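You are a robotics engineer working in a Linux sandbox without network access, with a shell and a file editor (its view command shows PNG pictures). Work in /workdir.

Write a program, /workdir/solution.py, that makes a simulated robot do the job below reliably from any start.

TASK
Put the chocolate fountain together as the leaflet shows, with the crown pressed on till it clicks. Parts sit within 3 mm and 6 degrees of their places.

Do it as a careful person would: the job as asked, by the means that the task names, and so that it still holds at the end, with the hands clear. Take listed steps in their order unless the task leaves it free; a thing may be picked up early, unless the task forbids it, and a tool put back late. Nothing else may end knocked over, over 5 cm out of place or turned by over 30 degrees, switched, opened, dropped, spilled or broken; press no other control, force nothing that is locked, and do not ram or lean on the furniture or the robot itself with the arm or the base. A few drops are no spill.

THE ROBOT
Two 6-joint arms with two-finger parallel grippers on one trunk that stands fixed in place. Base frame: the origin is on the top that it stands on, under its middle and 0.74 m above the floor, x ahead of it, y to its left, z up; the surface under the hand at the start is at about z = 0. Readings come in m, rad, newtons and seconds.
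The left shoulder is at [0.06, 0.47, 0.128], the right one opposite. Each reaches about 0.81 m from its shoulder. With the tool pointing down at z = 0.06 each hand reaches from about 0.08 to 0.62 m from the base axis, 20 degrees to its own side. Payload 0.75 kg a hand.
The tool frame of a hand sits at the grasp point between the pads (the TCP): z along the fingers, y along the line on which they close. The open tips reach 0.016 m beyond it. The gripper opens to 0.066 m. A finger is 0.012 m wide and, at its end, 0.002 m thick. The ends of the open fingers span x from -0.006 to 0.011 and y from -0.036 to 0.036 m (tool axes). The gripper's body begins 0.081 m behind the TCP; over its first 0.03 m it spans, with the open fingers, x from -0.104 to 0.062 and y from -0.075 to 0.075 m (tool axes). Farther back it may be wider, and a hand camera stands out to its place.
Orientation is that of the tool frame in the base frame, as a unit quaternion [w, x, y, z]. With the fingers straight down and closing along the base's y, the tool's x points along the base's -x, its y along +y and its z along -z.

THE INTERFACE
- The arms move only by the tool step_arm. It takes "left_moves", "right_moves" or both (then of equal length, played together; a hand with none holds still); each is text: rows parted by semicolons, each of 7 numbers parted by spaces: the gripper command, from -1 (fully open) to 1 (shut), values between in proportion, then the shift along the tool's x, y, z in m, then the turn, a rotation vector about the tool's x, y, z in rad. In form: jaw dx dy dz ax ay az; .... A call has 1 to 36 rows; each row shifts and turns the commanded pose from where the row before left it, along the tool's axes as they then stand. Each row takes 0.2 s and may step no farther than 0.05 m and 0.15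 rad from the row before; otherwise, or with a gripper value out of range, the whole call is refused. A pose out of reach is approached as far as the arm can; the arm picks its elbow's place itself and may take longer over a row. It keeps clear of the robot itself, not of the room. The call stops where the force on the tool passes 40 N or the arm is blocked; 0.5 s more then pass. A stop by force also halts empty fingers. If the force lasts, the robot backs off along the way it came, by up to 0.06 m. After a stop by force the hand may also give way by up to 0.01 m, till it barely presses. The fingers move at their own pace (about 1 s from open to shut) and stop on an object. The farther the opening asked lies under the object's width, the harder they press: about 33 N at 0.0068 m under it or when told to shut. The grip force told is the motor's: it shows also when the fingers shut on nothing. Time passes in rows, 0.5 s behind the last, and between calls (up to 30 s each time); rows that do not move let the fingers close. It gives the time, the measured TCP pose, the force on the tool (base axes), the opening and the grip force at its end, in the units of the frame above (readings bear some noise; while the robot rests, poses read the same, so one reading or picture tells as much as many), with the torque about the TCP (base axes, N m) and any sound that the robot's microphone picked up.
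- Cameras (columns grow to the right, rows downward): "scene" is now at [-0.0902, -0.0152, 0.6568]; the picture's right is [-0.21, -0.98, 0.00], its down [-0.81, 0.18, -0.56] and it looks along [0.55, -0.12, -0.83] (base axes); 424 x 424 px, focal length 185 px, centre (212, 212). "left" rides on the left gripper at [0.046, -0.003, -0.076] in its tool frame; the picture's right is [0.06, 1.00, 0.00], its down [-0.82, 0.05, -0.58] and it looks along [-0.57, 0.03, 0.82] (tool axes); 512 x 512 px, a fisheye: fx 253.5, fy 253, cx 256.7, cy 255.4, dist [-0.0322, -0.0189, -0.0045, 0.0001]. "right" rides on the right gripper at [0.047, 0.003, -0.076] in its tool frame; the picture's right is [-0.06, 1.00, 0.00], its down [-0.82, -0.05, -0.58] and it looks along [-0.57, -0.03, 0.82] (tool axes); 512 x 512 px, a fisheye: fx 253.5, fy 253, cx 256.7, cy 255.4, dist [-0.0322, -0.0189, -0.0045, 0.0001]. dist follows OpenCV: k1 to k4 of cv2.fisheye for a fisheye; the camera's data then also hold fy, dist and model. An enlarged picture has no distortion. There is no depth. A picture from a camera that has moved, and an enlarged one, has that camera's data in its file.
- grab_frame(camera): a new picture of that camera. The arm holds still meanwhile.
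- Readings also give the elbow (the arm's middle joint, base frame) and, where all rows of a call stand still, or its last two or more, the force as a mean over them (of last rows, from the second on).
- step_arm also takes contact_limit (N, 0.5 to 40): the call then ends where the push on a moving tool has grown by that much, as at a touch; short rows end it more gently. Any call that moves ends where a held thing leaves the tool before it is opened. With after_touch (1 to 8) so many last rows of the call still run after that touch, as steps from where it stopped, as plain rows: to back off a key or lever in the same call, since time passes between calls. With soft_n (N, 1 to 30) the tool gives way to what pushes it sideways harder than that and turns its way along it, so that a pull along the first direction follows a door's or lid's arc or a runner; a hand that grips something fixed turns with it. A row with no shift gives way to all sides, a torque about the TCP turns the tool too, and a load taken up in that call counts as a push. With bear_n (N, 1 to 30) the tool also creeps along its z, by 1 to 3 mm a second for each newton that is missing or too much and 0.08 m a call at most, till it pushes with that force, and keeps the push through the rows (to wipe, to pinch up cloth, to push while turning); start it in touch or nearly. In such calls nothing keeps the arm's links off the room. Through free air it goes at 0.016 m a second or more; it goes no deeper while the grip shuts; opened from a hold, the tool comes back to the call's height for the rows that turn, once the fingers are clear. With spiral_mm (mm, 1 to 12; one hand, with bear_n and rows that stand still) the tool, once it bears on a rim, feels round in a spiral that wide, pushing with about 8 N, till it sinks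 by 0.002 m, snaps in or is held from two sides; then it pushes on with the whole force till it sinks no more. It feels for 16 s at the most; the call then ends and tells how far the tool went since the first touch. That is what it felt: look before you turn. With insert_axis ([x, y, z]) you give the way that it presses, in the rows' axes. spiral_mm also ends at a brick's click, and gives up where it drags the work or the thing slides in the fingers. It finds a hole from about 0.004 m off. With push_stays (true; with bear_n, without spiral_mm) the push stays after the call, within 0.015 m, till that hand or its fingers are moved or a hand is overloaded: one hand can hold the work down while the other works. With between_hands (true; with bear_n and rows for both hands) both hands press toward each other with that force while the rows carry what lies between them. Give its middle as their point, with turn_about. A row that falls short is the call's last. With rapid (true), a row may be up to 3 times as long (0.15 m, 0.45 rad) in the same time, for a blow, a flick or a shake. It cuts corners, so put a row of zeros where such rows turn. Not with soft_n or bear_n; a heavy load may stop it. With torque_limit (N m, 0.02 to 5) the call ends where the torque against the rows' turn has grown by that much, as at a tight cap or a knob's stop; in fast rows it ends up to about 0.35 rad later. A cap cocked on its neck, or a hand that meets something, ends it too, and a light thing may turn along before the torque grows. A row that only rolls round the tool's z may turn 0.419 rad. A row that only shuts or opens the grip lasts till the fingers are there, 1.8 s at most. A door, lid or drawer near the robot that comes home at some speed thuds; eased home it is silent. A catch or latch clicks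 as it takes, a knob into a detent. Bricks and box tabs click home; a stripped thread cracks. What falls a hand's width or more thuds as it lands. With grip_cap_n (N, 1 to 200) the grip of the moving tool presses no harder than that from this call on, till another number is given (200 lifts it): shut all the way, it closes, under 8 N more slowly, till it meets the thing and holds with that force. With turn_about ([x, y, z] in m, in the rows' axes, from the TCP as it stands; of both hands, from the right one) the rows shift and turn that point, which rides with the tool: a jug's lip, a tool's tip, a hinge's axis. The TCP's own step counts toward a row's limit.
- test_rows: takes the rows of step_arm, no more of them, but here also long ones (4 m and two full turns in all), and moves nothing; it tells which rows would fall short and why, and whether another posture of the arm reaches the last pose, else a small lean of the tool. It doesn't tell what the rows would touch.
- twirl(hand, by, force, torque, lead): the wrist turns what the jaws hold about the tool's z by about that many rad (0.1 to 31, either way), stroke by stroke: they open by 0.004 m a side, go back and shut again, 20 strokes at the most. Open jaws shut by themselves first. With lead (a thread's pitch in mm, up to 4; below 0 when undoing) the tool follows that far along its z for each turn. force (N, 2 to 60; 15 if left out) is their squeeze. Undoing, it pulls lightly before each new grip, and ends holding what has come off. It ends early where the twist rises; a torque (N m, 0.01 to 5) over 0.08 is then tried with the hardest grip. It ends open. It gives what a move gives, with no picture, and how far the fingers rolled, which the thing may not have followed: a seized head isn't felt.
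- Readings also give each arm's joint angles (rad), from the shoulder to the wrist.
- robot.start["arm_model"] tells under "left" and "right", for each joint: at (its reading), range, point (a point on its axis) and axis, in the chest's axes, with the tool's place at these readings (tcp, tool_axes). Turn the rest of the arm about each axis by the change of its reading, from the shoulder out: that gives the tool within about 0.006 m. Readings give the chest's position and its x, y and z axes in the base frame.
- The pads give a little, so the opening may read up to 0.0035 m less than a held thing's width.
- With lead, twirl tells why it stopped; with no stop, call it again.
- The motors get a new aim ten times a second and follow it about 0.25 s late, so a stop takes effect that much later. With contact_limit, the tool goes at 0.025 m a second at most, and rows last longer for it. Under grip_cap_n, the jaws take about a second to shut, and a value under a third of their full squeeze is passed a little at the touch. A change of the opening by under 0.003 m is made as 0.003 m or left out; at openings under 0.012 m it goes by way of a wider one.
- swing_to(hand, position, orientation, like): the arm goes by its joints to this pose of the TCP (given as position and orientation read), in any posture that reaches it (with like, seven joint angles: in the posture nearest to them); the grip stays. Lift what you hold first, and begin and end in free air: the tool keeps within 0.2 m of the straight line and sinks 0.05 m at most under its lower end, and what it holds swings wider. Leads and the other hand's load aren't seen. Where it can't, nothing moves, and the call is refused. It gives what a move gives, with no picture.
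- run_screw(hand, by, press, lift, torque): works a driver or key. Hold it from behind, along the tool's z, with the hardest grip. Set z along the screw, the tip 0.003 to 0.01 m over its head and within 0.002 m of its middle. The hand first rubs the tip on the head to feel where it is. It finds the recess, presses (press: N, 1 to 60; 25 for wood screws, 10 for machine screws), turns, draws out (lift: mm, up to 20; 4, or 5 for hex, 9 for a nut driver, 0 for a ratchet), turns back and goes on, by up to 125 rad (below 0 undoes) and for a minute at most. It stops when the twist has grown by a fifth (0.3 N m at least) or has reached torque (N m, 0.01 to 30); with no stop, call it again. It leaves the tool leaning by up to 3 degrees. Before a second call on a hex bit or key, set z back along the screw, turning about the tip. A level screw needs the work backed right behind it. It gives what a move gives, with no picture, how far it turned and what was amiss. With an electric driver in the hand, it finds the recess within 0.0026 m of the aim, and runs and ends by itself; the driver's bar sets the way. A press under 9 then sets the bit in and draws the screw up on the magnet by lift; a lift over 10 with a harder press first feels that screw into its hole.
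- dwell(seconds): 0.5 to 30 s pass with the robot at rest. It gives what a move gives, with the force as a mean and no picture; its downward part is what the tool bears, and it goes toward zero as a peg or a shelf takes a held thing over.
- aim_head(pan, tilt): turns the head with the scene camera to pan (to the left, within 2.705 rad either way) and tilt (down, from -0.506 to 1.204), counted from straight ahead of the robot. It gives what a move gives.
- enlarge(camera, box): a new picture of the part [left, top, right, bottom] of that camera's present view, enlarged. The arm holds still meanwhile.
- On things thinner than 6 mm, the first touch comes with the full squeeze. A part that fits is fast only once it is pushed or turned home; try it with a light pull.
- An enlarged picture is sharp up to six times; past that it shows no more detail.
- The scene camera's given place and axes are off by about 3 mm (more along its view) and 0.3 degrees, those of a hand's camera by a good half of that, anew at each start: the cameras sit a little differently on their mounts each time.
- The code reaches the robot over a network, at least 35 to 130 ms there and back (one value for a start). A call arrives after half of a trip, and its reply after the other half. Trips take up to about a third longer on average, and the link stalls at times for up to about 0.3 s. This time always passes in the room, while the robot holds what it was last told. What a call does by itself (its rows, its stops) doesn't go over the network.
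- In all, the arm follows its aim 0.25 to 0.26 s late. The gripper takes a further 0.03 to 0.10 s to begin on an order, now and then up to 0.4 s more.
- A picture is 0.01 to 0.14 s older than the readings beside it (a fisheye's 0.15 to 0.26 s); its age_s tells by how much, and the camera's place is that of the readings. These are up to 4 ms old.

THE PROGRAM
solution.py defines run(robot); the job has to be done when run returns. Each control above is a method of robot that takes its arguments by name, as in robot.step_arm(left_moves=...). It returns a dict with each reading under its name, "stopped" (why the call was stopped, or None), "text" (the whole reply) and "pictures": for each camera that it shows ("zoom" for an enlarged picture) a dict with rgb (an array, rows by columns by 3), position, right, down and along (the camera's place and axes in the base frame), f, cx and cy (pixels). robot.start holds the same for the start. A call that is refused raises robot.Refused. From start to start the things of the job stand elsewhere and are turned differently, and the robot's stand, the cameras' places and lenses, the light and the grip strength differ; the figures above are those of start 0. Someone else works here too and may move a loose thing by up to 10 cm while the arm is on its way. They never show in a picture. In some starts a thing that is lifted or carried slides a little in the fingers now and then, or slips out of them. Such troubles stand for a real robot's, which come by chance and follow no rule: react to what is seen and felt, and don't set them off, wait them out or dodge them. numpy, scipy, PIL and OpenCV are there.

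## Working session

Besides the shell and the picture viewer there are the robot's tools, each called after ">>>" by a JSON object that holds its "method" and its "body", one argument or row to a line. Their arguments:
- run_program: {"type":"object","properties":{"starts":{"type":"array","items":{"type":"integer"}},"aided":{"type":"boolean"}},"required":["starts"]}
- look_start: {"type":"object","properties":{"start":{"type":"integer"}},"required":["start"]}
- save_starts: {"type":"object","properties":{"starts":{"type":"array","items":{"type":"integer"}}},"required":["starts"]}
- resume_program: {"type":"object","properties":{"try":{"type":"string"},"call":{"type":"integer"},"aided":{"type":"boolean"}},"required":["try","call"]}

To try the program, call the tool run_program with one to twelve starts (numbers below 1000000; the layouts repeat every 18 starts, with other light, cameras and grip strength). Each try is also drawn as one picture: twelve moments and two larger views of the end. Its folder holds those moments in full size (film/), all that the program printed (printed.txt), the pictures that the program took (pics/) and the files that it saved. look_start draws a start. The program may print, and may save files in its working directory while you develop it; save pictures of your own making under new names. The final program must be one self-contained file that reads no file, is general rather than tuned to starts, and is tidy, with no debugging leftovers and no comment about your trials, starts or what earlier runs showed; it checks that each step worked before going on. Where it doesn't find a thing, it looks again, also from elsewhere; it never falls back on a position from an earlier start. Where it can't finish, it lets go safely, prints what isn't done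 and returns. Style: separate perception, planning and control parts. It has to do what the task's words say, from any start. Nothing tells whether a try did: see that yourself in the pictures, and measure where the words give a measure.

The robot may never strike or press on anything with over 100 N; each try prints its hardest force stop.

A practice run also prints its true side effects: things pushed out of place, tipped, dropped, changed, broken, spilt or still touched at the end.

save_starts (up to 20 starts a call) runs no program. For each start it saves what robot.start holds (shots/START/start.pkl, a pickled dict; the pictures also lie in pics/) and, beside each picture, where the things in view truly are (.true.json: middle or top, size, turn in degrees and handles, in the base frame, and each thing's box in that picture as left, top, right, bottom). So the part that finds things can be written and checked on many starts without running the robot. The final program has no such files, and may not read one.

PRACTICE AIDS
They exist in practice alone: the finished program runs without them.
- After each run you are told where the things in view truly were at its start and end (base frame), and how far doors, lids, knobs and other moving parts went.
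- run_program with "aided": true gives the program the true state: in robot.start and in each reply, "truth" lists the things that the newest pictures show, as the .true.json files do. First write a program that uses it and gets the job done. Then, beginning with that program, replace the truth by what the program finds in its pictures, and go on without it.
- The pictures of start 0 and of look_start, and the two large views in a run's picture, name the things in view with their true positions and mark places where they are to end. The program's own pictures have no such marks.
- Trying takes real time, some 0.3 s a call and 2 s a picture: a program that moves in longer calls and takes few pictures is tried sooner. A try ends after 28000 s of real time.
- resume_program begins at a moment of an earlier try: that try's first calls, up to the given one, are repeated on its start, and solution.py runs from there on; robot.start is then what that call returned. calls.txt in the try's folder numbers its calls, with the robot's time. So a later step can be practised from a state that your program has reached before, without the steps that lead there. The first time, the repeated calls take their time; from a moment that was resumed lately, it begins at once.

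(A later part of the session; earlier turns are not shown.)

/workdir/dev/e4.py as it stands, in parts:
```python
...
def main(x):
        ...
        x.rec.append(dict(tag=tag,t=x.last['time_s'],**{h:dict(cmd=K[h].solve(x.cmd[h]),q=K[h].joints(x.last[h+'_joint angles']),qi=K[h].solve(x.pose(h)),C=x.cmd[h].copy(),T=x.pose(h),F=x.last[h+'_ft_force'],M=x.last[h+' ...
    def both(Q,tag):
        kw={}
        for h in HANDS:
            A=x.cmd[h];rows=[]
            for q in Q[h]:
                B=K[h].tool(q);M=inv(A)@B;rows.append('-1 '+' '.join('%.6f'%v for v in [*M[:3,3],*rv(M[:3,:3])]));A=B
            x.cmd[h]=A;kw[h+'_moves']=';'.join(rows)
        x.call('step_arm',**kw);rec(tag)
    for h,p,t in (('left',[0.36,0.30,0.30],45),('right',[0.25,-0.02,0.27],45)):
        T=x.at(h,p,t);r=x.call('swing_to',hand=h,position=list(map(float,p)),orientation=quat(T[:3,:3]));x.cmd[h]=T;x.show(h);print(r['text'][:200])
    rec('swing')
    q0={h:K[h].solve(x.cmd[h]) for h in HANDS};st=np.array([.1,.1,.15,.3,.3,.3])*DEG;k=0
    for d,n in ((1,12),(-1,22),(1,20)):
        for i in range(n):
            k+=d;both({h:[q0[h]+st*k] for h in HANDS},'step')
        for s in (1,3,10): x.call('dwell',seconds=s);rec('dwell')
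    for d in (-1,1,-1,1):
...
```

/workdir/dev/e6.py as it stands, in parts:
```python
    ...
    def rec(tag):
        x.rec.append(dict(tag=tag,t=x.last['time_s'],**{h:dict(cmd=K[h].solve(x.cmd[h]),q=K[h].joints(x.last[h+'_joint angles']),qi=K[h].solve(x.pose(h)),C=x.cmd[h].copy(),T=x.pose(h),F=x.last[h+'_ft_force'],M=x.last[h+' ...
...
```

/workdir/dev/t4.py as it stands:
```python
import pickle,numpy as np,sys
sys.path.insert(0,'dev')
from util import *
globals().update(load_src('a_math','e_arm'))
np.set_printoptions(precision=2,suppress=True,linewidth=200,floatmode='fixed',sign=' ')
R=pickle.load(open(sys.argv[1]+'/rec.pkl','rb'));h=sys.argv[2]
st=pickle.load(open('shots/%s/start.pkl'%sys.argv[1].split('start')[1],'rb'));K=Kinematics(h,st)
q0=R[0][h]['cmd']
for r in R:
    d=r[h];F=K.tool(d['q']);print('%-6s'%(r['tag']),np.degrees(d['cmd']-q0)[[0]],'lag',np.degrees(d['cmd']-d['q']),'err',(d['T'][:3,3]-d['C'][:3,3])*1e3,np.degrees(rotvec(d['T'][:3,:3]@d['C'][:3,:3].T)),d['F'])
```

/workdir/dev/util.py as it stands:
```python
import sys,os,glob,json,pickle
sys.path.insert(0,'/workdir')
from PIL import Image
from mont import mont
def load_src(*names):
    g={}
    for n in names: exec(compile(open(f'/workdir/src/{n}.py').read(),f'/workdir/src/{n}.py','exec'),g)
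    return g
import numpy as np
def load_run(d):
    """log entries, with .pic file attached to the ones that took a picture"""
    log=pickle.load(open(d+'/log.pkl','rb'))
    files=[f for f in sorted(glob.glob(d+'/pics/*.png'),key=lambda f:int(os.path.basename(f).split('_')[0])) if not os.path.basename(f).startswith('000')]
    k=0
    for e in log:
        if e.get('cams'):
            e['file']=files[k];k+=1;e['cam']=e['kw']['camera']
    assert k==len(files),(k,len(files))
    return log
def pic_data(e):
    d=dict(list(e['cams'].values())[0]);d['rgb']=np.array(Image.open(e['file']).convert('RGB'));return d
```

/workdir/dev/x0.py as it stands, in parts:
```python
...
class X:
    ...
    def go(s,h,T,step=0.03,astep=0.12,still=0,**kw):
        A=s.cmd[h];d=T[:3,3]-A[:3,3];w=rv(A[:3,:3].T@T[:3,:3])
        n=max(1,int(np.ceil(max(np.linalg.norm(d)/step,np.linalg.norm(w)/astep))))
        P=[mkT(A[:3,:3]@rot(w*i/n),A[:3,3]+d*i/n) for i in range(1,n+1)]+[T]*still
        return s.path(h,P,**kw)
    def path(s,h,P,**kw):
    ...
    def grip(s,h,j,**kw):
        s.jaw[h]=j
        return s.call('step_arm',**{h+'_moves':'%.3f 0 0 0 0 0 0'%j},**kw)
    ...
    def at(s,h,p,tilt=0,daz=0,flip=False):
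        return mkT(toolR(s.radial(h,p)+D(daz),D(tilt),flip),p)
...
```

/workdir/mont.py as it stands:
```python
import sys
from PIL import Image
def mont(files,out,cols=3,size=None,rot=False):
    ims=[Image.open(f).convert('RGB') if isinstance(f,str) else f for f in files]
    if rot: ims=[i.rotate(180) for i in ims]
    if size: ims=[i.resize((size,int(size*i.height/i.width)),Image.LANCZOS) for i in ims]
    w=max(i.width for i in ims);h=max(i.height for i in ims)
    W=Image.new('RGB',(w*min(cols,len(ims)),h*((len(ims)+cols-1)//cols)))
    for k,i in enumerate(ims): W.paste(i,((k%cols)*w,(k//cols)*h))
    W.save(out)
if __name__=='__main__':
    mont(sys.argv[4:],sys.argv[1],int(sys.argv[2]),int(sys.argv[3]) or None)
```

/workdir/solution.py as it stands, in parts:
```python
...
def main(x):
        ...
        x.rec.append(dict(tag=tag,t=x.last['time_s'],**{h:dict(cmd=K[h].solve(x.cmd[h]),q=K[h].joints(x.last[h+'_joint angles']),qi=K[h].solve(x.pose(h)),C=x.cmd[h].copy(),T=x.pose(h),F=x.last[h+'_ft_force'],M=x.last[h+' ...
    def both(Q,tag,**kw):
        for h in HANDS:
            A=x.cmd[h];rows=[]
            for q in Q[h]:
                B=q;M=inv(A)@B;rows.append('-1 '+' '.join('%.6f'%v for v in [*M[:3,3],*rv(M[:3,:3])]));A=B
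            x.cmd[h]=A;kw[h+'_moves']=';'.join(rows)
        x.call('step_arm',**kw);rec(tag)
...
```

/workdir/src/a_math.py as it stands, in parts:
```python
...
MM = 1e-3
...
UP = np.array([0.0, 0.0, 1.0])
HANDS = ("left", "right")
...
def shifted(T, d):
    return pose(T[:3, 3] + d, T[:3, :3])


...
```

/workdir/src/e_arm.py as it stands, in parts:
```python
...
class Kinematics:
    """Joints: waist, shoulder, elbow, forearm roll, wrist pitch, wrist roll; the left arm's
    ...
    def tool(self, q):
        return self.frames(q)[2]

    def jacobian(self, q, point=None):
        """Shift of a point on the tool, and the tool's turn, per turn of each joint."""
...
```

```bash
cd /workdir; python dev/t4.py runs/009_start0 right | sort -s -k1,1 | cut -c1-140
```

```text
d0.30  [ 0.00] lag [-0.27 -1.26 -0.08 -0.29 -0.59  0.11] err [ -2.20   1.80 -12.40] [-1.65  0.89  0.24] [1.4, 8.6, 2.7]
d0.30  [ 0.00] lag [-0.27 -1.15 -0.08 -0.29 -0.47  0.11] err [ -2.30   1.80 -11.00] [-1.33  0.79  0.33] [1.5, 4.8, 2.3]
d0.30  [ 0.00] lag [-0.27 -1.03 -0.08 -0.17 -0.42 -0.00] err [ -2.50   1.60 -10.50] [-1.33  0.79  0.33] [0.7, 4.7, 2.8]
d0.30  [ 0.00] lag [-0.38 -0.98  0.03 -0.11 -0.59 -0.11] err [-3.00  1.80 -9.20] [-1.33  0.79  0.33] [0.9, 4.5, 2.7]
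d0.30  [ 0.00] lag [-0.27 -0.98 -0.14 -0.29 -0.47  0.11] err [-2.80  1.40 -9.60] [-1.33  0.79  0.33] [1.2, 5.9, 3.0]
d0.48  [ 0.00] lag [-0.27 -0.86 -0.08 -0.17 -0.47 -0.00] err [-2.60  1.00 -9.10] [-1.18  0.76  0.34] [-0.4, 1.6, 0.7]
d0.48  [ 0.00] lag [-0.27 -0.86 -0.26 -0.17 -0.30 -0.00] err [-2.70  1.40 -9.70] [-1.18  0.76  0.34] [0.0, 4.2, 2.5]
d0.48  [ 0.00] lag [-0.38 -0.86  0.03 -0.17 -0.59 -0.11] err [-3.10  1.60 -8.20] [-1.09  0.70  0.23] [1.1, 3.0, 3.2]
d0.48  [ 0.00] lag [-0.38 -0.86  0.26 -0.11 -0.70 -0.11] err [-3.40  2.00 -6.90] [-1.06  0.66  0.28] [-0.5, 2.2, 4.3]
d0.48  [ 0.00] lag [-0.27 -0.86 -0.14 -0.17 -0.42 -0.00] err [-2.70  1.30 -9.20] [-1.18  0.76  0.34] [-1.4, -0.3, 1.5]
d0.70  [ 0.00] lag [-0.21 -0.86 -0.08 -0.29 -0.59  0.11] err [-2.50  0.90 -8.80] [-1.27  0.71  0.30] [0.5, 3.9, 1.4]
d0.70  [ 0.00] lag [-0.50 -0.86 -0.08 -0.11 -0.59 -0.17] err [-3.80  1.70 -8.50] [-1.18  0.76  0.34] [-0.5, 2.7, 1.8]
d0.70  [ 0.00] lag [-0.38 -0.86  0.03 -0.11 -0.47 -0.11] err [-3.30  1.60 -7.90] [-1.09  0.70  0.23] [-0.4, 1.7, 3.3]
d0.70  [ 0.00] lag [-0.38 -0.86  0.03 -0.17 -0.70 -0.00] err [-3.30  1.30 -7.70] [-1.18  0.76  0.34] [-1.0, 2.3, 1.8]
d0.70  [ 0.00] lag [-0.27 -0.86 -0.08 -0.17 -0.47 -0.00] err [-2.90  1.20 -8.50] [-1.06  0.66  0.28] [-0.3, 3.7, 2.9]
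d0.95  [ 0.00] lag [-0.38 -0.86 -0.08 -0.17 -0.47 -0.00] err [-3.20  1.70 -8.00] [-1.09  0.70  0.23] [0.2, 1.4, 2.8]
d0.95  [ 0.00] lag [-0.21 -0.86 -0.08 -0.29 -0.47  0.11] err [-2.40  0.90 -8.70] [-1.18  0.76  0.34] [0.1, 3.0, 2.9]
d0.95  [ 0.00] lag [-0.27 -0.86  0.03 -0.17 -0.59 -0.00] err [-2.90  1.30 -8.10] [-1.23  0.73  0.21] [0.2, 3.6, 2.6]
d0.95  [ 0.00] lag [-0.27 -0.86  0.03 -0.29 -0.59  0.11] err [-2.70  1.20 -8.10] [-1.18  0.76  0.34] [1.1, 3.6, 3.4]
d0.95  [ 0.00] lag [-0.27 -0.86 -0.08 -0.17 -0.47 -0.00] err [-3.00  1.20 -8.70] [-1.18  0.76  0.34] [0.5, 4.1, 3.6]
d1.40  [ 0.00] lag [-0.38 -0.86  0.03 -0.17 -0.47 -0.11] err [-3.20  1.50 -7.90] [-1.06  0.66  0.28] [1.0, 3.4, 3.6]
d1.40  [ 0.00] lag [-0.21 -0.86  0.03 -0.29 -0.59  0.17] err [-2.30  1.00 -8.00] [-1.09  0.70  0.23] [0.7, 3.1, 3.6]
d1.40  [ 0.00] lag [-0.27 -0.86  0.14 -0.17 -0.59 -0.00] err [-2.60  1.40 -7.60] [-1.09  0.70  0.23] [-0.5, 3.7, 3.9]
d1.40  [ 0.00] lag [-0.21 -0.86 -0.08 -0.40 -0.47  0.17] err [-2.40  1.00 -8.80] [-1.09  0.70  0.23] [-0.3, 4.2, 4.1]
d1.40  [ 0.00] lag [-0.27 -0.86 -0.08 -0.29 -0.47  0.11] err [-2.60  1.00 -8.40] [-1.10  0.64  0.37] [-0.2, 2.9, 2.8]
d1.90  [ 0.00] lag [-0.27 -0.86  0.03 -0.17 -0.47  0.11] err [-2.50  1.40 -8.00] [-1.10  0.64  0.37] [-0.2, 2.4, 1.9]
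d1.90  [ 0.00] lag [-0.27 -0.86  0.14 -0.17 -0.59 -0.00] err [-2.60  1.20 -7.60] [-1.09  0.70  0.23] [0.4, 3.9, 4.0]
d1.90  [ 0.00] lag [-0.21 -0.86 -0.14 -0.29 -0.42  0.17] err [-2.20  1.00 -8.80] [-1.06  0.66  0.28] [0.0, 3.1, 3.5]
d1.90  [ 0.00] lag [-0.27 -0.86 -0.08 -0.17 -0.47 -0.00] err [-2.80  1.30 -8.10] [-1.09  0.70  0.23] [1.2, 3.9, 3.2]
d1.90  [ 0.00] lag [-0.38 -0.86 -0.08 -0.11 -0.47 -0.17] err [-3.60  1.60 -8.30] [-1.09  0.70  0.23] [-0.4, 4.2, 2.7]
d3.00  [ 0.00] lag [-0.38 -0.86  0.26 -0.17 -0.47 -0.00] err [-2.70  2.00 -6.50] [-0.92  0.63  0.30] [-0.6, 2.6, 3.9]
d3.00  [ 0.00] lag [-0.38 -0.86 -0.26 -0.17 -0.42 -0.00] err [-3.20  1.10 -9.80] [-1.23  0.73  0.21] [0.0, 4.2, 3.2]
d3.00  [ 0.00] lag [-0.38 -0.86  0.14 -0.11 -0.59 -0.11] err [-3.10  1.60 -7.30] [-1.06  0.66  0.28] [0.0, 3.6, 2.2]
d3.00  [ 0.00] lag [-0.21 -0.86 -0.08 -0.29 -0.59  0.11] err [-2.60  0.90 -8.60] [-1.23  0.73  0.21] [0.1, 3.5, 2.9]
d3.00  [ 0.00] lag [-0.21 -0.86 -0.26 -0.29 -0.42  0.17] err [ -2.10   0.60 -10.10] [-1.32  0.85  0.18] [0.8, 5.2, 2.7]
swing  [ 0.00] lag [ 0.30 -1.67  0.14 -0.17 -0.88 -0.11] err [  2.30   0.50 -14.60] [-2.00  1.17 -0.46] [3.3, 8.4, 2.4]
u0.30  [ 1.26] lag [ 0.59 -1.43 -1.48 -0.39  0.36  0.65] err [  3.14  -1.57 -21.84] [-2.30  1.00 -0.13] [1.4, -0.6, -5.2]
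u0.30  [ 1.26] lag [ 0.47 -1.21 -1.48 -0.39  0.36  0.65] err [  2.64  -1.97 -20.54] [-2.07  0.84 -0.08] [2.1, -1.8, -3.6]
u0.30  [ 1.26] lag [ 0.59 -1.09 -1.37 -0.51  0.25  0.76] err [  3.14  -2.07 -18.24] [-1.86  0.72 -0.10] [0.5, -2.5, -2.5]
u0.30  [ 1.26] lag [ 0.59 -1.03 -1.37 -0.51  0.25  0.65] err [  2.74  -2.37 -18.34] [-1.92  0.81 -0.07] [-0.3, -3.1, -4.4]
u0.30  [ 1.26] lag [ 0.65 -1.03 -1.37 -0.62  0.25  0.93] err [  3.64  -2.97 -17.64] [-1.86  0.72 -0.10] [-0.6, -3.0, -4.2]
u0.48  [ 2.02] lag [ 0.83 -0.92 -1.21 -0.74  0.17  1.14] err [  4.36  -3.25 -17.02] [-1.86  0.72 -0.10] [-0.5, -4.3, -3.2]
u0.48  [ 2.02] lag [ 0.60 -0.92 -1.44 -0.57  0.28  0.74] err [  2.96  -2.85 -17.52] [-1.86  0.72 -0.10] [-0.9, -3.9, -4.3]
u0.48  [ 2.02] lag [ 0.71 -0.92 -1.21 -0.69  0.17  0.91] err [  3.86  -3.05 -16.32] [-1.74  0.81 -0.15] [0.2, -4.4, -3.2]
u0.48  [ 2.02] lag [ 0.60 -0.81 -1.32 -0.57  0.06  0.74] err [  2.76  -2.85 -16.92] [-1.86  0.72 -0.10] [-0.7, -4.9, -3.9]
u0.48  [ 2.02] lag [ 0.60 -0.81 -1.32 -0.57  0.17  0.79] err [  3.06  -2.65 -16.32] [-1.74  0.81 -0.15] [-0.7, -5.2, -3.3]
u0.70  [ 1.96] lag [ 0.49 -0.81 -1.54 -0.40  0.33  0.55] err [  2.44  -2.72 -17.68] [-1.86  0.72 -0.10] [-0.1, -3.7, -3.6]
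u0.70  [ 1.96] lag [ 0.54 -0.81 -1.49 -0.52  0.33  0.66] err [  2.54  -2.92 -17.58] [-1.83  0.75 -0.18] [0.1, -3.7, -4.2]
u0.70  [ 1.96] lag [ 0.49 -0.81 -1.14 -0.40  0.10  0.66] err [  2.44  -2.02 -15.28] [-1.66  0.68 -0.11] [-1.2, -5.4, -4.1]
u0.70  [ 1.96] lag [ 0.49 -0.81 -1.09 -0.40  0.10  0.55] err [  2.24  -1.92 -14.78] [-1.66  0.68 -0.11] [-0.8, -6.0, -4.4]
u0.70  [ 1.96] lag [ 0.49 -0.81 -1.26 -0.40  0.33  0.55] err [  2.54  -2.32 -16.38] [-1.66  0.68 -0.11] [-0.2, -3.8, -3.7]
u0.95  [ 2.00] lag [ 0.52 -0.81 -1.01 -0.44 -0.26  0.59] err [  2.24  -2.70 -15.19] [-1.92  0.81 -0.07] [-0.1, -4.3, -4.8]
u0.95  [ 2.00] lag [ 0.41 -0.81 -1.01 -0.32 -0.26  0.48] err [  1.74  -2.50 -15.29] [-1.92  0.81 -0.07] [0.0, -4.1, -3.5]
u0.95  [ 2.00] lag [ 0.41 -0.81 -0.78 -0.32 -0.26  0.48] err [  1.84  -2.20 -13.39] [-1.75  0.75 -0.00] [-0.5, -4.2, -4.8]
u0.95  [ 2.00] lag [ 0.52 -0.81 -1.01 -0.44 -0.26  0.59] err [  2.24  -2.80 -14.89] [-1.83  0.75 -0.18] [-0.6, -3.7, -5.1]
u0.95  [ 2.00] lag [ 0.41 -0.81 -1.13 -0.32 -0.26  0.48] err [  1.74  -2.40 -15.79] [-1.92  0.81 -0.07] [0.7, -3.7, -4.0]
u1.40  [ 1.96] lag [ 0.49 -0.81 -0.97 -0.40 -0.07  0.55] err [  2.14  -2.32 -14.68] [-1.74  0.81 -0.15] [-0.4, -4.1, -5.5]
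u1.40  [ 1.96] lag [ 0.49 -0.81 -0.97 -0.40 -0.18  0.66] err [  2.24  -2.62 -15.08] [-1.83  0.75 -0.18] [-1.0, -4.1, -3.3]
u1.40  [ 1.96] lag [ 0.49 -0.81 -1.09 -0.40 -0.07  0.55] err [  1.94  -2.42 -14.98] [-1.74  0.81 -0.15] [-0.7, -4.6, -4.1]
u1.40  [ 1.96] lag [ 0.37 -0.81 -0.97 -0.29 -0.18  0.43] err [  1.54  -2.22 -14.38] [-1.74  0.81 -0.15] [-1.0, -5.7, -4.2]
u1.40  [ 1.96] lag [ 0.49 -0.81 -0.86 -0.40 -0.18  0.55] err [  2.04  -1.92 -13.78] [-1.66  0.68 -0.11] [-0.8, -5.7, -3.8]
u1.90  [ 2.00] lag [ 0.69 -0.81 -1.18 -0.67  0.03  0.88] err [  3.24  -3.20 -16.09] [-1.83  0.75 -0.18] [0.1, -4.1, -3.6]
u1.90  [ 2.00] lag [ 0.58 -0.81 -1.01 -0.55  0.03  0.77] err [  2.84  -2.60 -14.89] [-1.66  0.68 -0.11] [-1.3, -5.4, -5.1]
u1.90  [ 2.00] lag [ 0.41 -0.81 -1.13 -0.32  0.03  0.48] err [  1.64  -1.90 -15.09] [-1.74  0.81 -0.15] [0.2, -5.2, -4.7]
u1.90  [ 2.00] lag [ 0.58 -0.81 -1.13 -0.55 -0.03  0.71] err [  2.84  -2.60 -15.29] [-1.72  0.77 -0.09] [-0.2, -4.0, -4.1]
u1.90  [ 2.00] lag [ 0.52 -0.81 -1.18 -0.44 -0.03  0.59] err [  2.24  -2.80 -16.29] [-1.92  0.81 -0.07] [-0.1, -3.8, -4.5]
u3.00  [ 1.75] lag [ 0.56 -0.81 -1.13 -0.48 -0.03  0.65] err [  2.77  -2.83 -16.01] [-1.83  0.75 -0.18] [0.4, -4.3, -3.7]
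u3.00  [ 1.75] lag [ 0.45 -0.92 -0.90 -0.42 -0.15  0.65] err [  2.07  -2.53 -14.61] [-1.74  0.81 -0.15] [-0.7, -5.2, -4.5]
u3.00  [ 1.75] lag [ 0.68 -0.92 -1.01 -0.60 -0.15  0.83] err [  2.97  -2.93 -15.21] [-1.86  0.72 -0.10] [-0.3, -5.2, -4.4]
u3.00  [ 1.75] lag [ 0.45 -0.81 -0.90 -0.42 -0.15  0.54] err [  2.27  -2.33 -14.81] [-1.74  0.81 -0.15] [0.3, -5.2, -4.0]
u3.00  [ 1.75] lag [ 0.56 -0.81 -1.01 -0.48 -0.03  0.77] err [  2.77  -2.63 -15.21] [-1.74  0.81 -0.15] [-0.1, -4.5, -2.6]
```

```bash
cd /workdir; cat > dev/t5.py <<'EOF'
import pickle,numpy as np,sys
sys.path.insert(0,'dev')
from util import *
globals().update(load_src('a_math','e_arm'))
np.set_printoptions(precision=2,suppress=True,linewidth=200,floatmode='fixed',sign=' ')
ims=[]
for run in ['007_start0','007_start5','008_start0','009_start0']:
  R=pickle.load(open('runs/'+run+'/rec.pkl','rb'))
  for h in HANDS:
    st=pickle.load(open('shots/%s/start.pkl'%run.split('start')[1],'rb'));K=Kinematics(h,st)
    lag=np.array([r[h]['cmd']-r[h]['qi'] for r in R])[1:];tau=np.array([K.jacobian(r[h]['qi']).T@np.r_[r[h]['F'],r[h]['M']] for r in R])[1:]
    out=[]
    for j in range(6):
        a=np.polyfit(tau[:,j],np.degrees(lag[:,j]),1);out.append('%6.2f %5.2f r%5.2f'%(a[0],a[1],np.corrcoef(tau[:,j],lag[:,j])[0,1]))
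    print(run,h[0],' | '.join(out))
    if run.startswith('007'):
        for j in range(6):
            im=np.full((260,260,3),255,np.uint8);s=[3,6,3,.6,1.2,.3][j]
            cv2.line(im,(130,0),(130,260),(200,200,200));cv2.line(im,(0,130),(260,130),(200,200,200))
            P=np.c_[130+np.degrees(lag[:,j])*70,130-tau[:,j]/s*120].astype(int)
            cv2.polylines(im,[P],False,(220,180,180))
            for p in P: cv2.circle(im,tuple(p),2,(0,0,0),-1)
            ims.append(Image.fromarray(im))
mont(ims,'pics/a.png',6)
EOF
python dev/t5.py
```

```text
007_start0 l  -0.27  0.05 r-0.52 |  -0.28 -0.36 r-0.90 |  -0.20 -0.52 r-0.85 |  -0.84 -0.07 r-0.64 |  -0.39 -0.30 r-0.80 |  -0.99  0.11 r-0.30
007_start0 r  -0.50 -0.00 r-0.76 |  -0.37 -0.72 r-0.91 |  -0.18 -0.58 r-0.77 |  -0.92  0.00 r-0.46 |  -0.27 -0.26 r-0.55 |   0.18  0.03 r 0.05
007_start5 l  -0.44 -0.03 r-0.65 |  -0.27 -0.28 r-0.89 |  -0.23 -0.59 r-0.86 |  -0.43  0.04 r-0.39 |  -0.44 -0.27 r-0.84 |  -2.12 -0.01 r-0.57
007_start5 r  -0.39 -0.01 r-0.72 |  -0.32 -0.71 r-0.95 |  -0.21 -0.55 r-0.82 |  -0.65  0.12 r-0.46 |  -0.39 -0.23 r-0.78 |  -1.79 -0.11 r-0.46
008_start0 l  -0.19  0.16 r-0.27 |  -0.31 -0.54 r-0.81 |  -0.13 -0.51 r-0.48 |  -0.28 -0.05 r-0.15 |  -0.16 -0.17 r-0.24 |  -2.12  0.06 r-0.38
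008_start0 r  -0.04  0.26 r-0.14 |  -0.26 -1.01 r-0.71 |  -0.12 -0.41 r-0.36 |  -1.42 -0.19 r-0.69 |  -0.00 -0.29 r-0.01 |  -0.90  0.09 r-0.27
009_start0 l  -0.61  0.20 r-0.91 |   0.14 -0.39 r 0.82 |  -0.28 -0.69 r-0.94 |   0.61 -0.38 r 0.77 |   0.25 -0.13 r 0.79 |  -5.44  0.42 r-0.82
009_start0 r  -0.62  0.08 r-0.90 |  -0.03 -0.74 r-0.25 |  -0.27 -0.63 r-0.93 |   0.64 -0.33 r 0.72 |   0.28 -0.23 r 0.78 |  -5.52  0.27 r-0.79
```

View /workdir/pics/a.png

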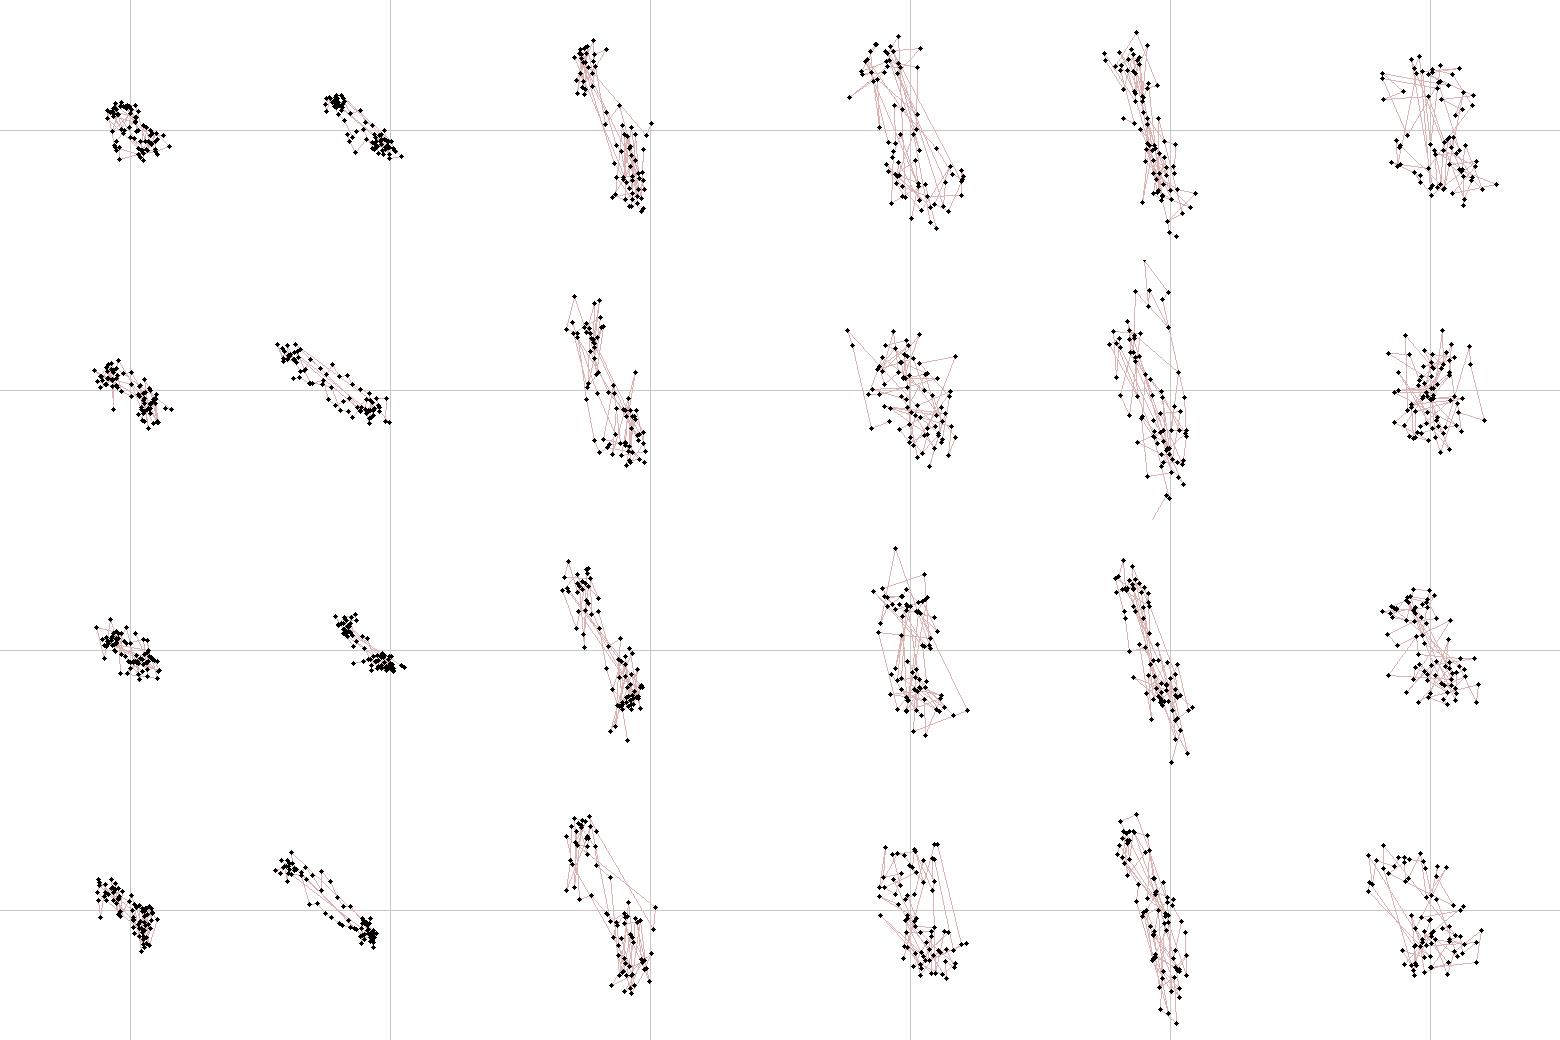

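```bash
cd /workdir; python - <<'EOF'
s=open('dev/e4.py').read()
s=s[:s.index("    q0={h")]
s=s.replace("def both(Q,tag):\n        kw={}","def both(Q,tag,**kw):").replace("B=K[h].tool(q);","B=q;").replace("'-1 '","'1 '").replace("[0.25,-0.02,0.27]","[0.37,-0.10,0.16]").replace("[0.36,0.30,0.30]","[0.30,0.10,0.30]")
s+='''    x.jaw={h:1 for h in HANDS};x.grip('right',1);x.grip('left',1)
    x.go('right',x.at('right',[0.37,-0.10,0.03],45))
    u=x.cmd['left'][:3,1].copy();sizes=np.repeat([2.2,1.5,1.1,0.8,0.5],14)
    x.go('left',shifted(x.cmd['left'],-u*0.05));x.go('left',shifted(x.cmd['left'],u*0.01))
    d=-1
    for s in sizes:
        if x.last['right_ft_force'][2]>27: d=1
        if d==1 and x.last['right_position'][2]>0.03: d=0
        both({'left':[shifted(x.cmd['left'],u*s*MM)],'right':[shifted(x.cmd['right'],UP*d*2*MM)]},'s%.1f'%s)
    print(x.last['text'][:300])
'''
open('dev/e7.py','w').write(s)
EOF
cat src/a_math.py src/e_arm.py dev/x0.py dev/e7.py > solution.py
```

```text
(no output)
```

>>> {"method": "run_program", "body": {
  "starts": [0]
}}

```text
start 0: the program ran to its end; ended at 64 s after 77 calls; force stops 0; side effects: cf base is still touched; picture: runs/010_start0/film.png
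truly, at the start (base frame, m): fountain base middle [0.235, -0.082, 0.052], turned -52.0 degrees; basin middle [0.34, 0.171, 0.018], turned 90.0 degrees; auger middle [0.499, -0.214, 0.098], turned -74.0 degrees; tower middle [0.518, -0.354, 0.083], turned 179.0 degrees; large tier middle [0.178, -0.314, 0.018], turned 174.0 degrees; middle tier middle [0.236, -0.524, 0.018], turned 119.0 degrees; small tier middle [0.472, -0.013, 0.018], turned 168.0 degrees; auger guide middle [0.33, 0.347, 0.017], turned -110.0 degrees; crown middle [0.222, 0.36, 0.011], turned -11.0 degrees; drying peg middle [0.499, -0.214, 0.015], turned -74.0 degrees; leaflet middle [0.656, 0.099, 0.133], turned -90.0 degrees
truly, at the end (base frame, m): fountain base middle [0.236, -0.082, 0.052], turned -52.0 degrees; basin middle [0.34, 0.171, 0.018], turned 90.0 degrees; auger middle [0.499, -0.214, 0.098], turned -74.0 degrees; tower middle [0.518, -0.354, 0.083], turned 179.0 degrees; large tier middle [0.178, -0.314, 0.018], turned 174.0 degrees; middle tier middle [0.236, -0.524, 0.018], turned 119.0 degrees; small tier middle [0.472, -0.013, 0.018], turned 168.0 degrees; auger guide middle [0.33, 0.347, 0.017], turned -110.0 degrees; crown middle [0.222, 0.36, 0.011], turned -11.0 degrees; drying peg middle [0.499, -0.214, 0.015], turned -74.0 degrees; leaflet middle [0.656, 0.099, 0.133], turned -90.0 degrees
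1  left p [0.2996 0.0964 0.2889] err [ -0.4  -3.6 -11.1] [ 1.3  1.2 -0. ] F [3.4, -8.0, 2.8] gap 0.066 0.0 q [1.0, -0.175, 0.0, 1.744, 0.0, 0.819, 0.005]
time_s: 2.0
left_position: [0.2996, 0.0964, 0.2889]
left_orientation: [0.323, 0.443, 0.817, -0.178]
left_ft_force: [3.4, -8.0, 2.8]
left_torque: [0.04, 0.13, 0.0]
left_finger_gap: 0.066
left_grip_forc
2  right p [ 0.3722 -0.1026  0.1464] err [  2.2  -2.6 -13.6] [-1.4  1.5 -0.8] F [6.1, 5.3, -0.2] gap 0.066 0.1 q [0.867, 0.058, 0.0, 1.967, -0.007, 0.368, 0.014]
time_s: 4.2
left_position: [0.2997, 0.0968, 0.2887]
left_orientation: [0.323, 0.443, 0.817, -0.178]
left_ft_force: [4.3, -7.0, 3.6]
left_torque: [0.02, 0.17, 0.02]
left_finger_gap: 0.066
left_grip_for
time_s: 63.9
left_position: [0.3349, 0.1242, 0.2907]
left_orientation: [0.327, 0.444, 0.815, -0.179]
left_ft_force: [-3.6, 2.1, -2.2]
left_torque: [-0.06, -0.08, 0.09]
left_finger_gap: 0.0
left_grip_force: 25.9
left_joint angles: [0.853, -0.18, 0.0, 1.747, 0.136, 0.82, -0.197]
left_elbow: [0.0628, 0
```

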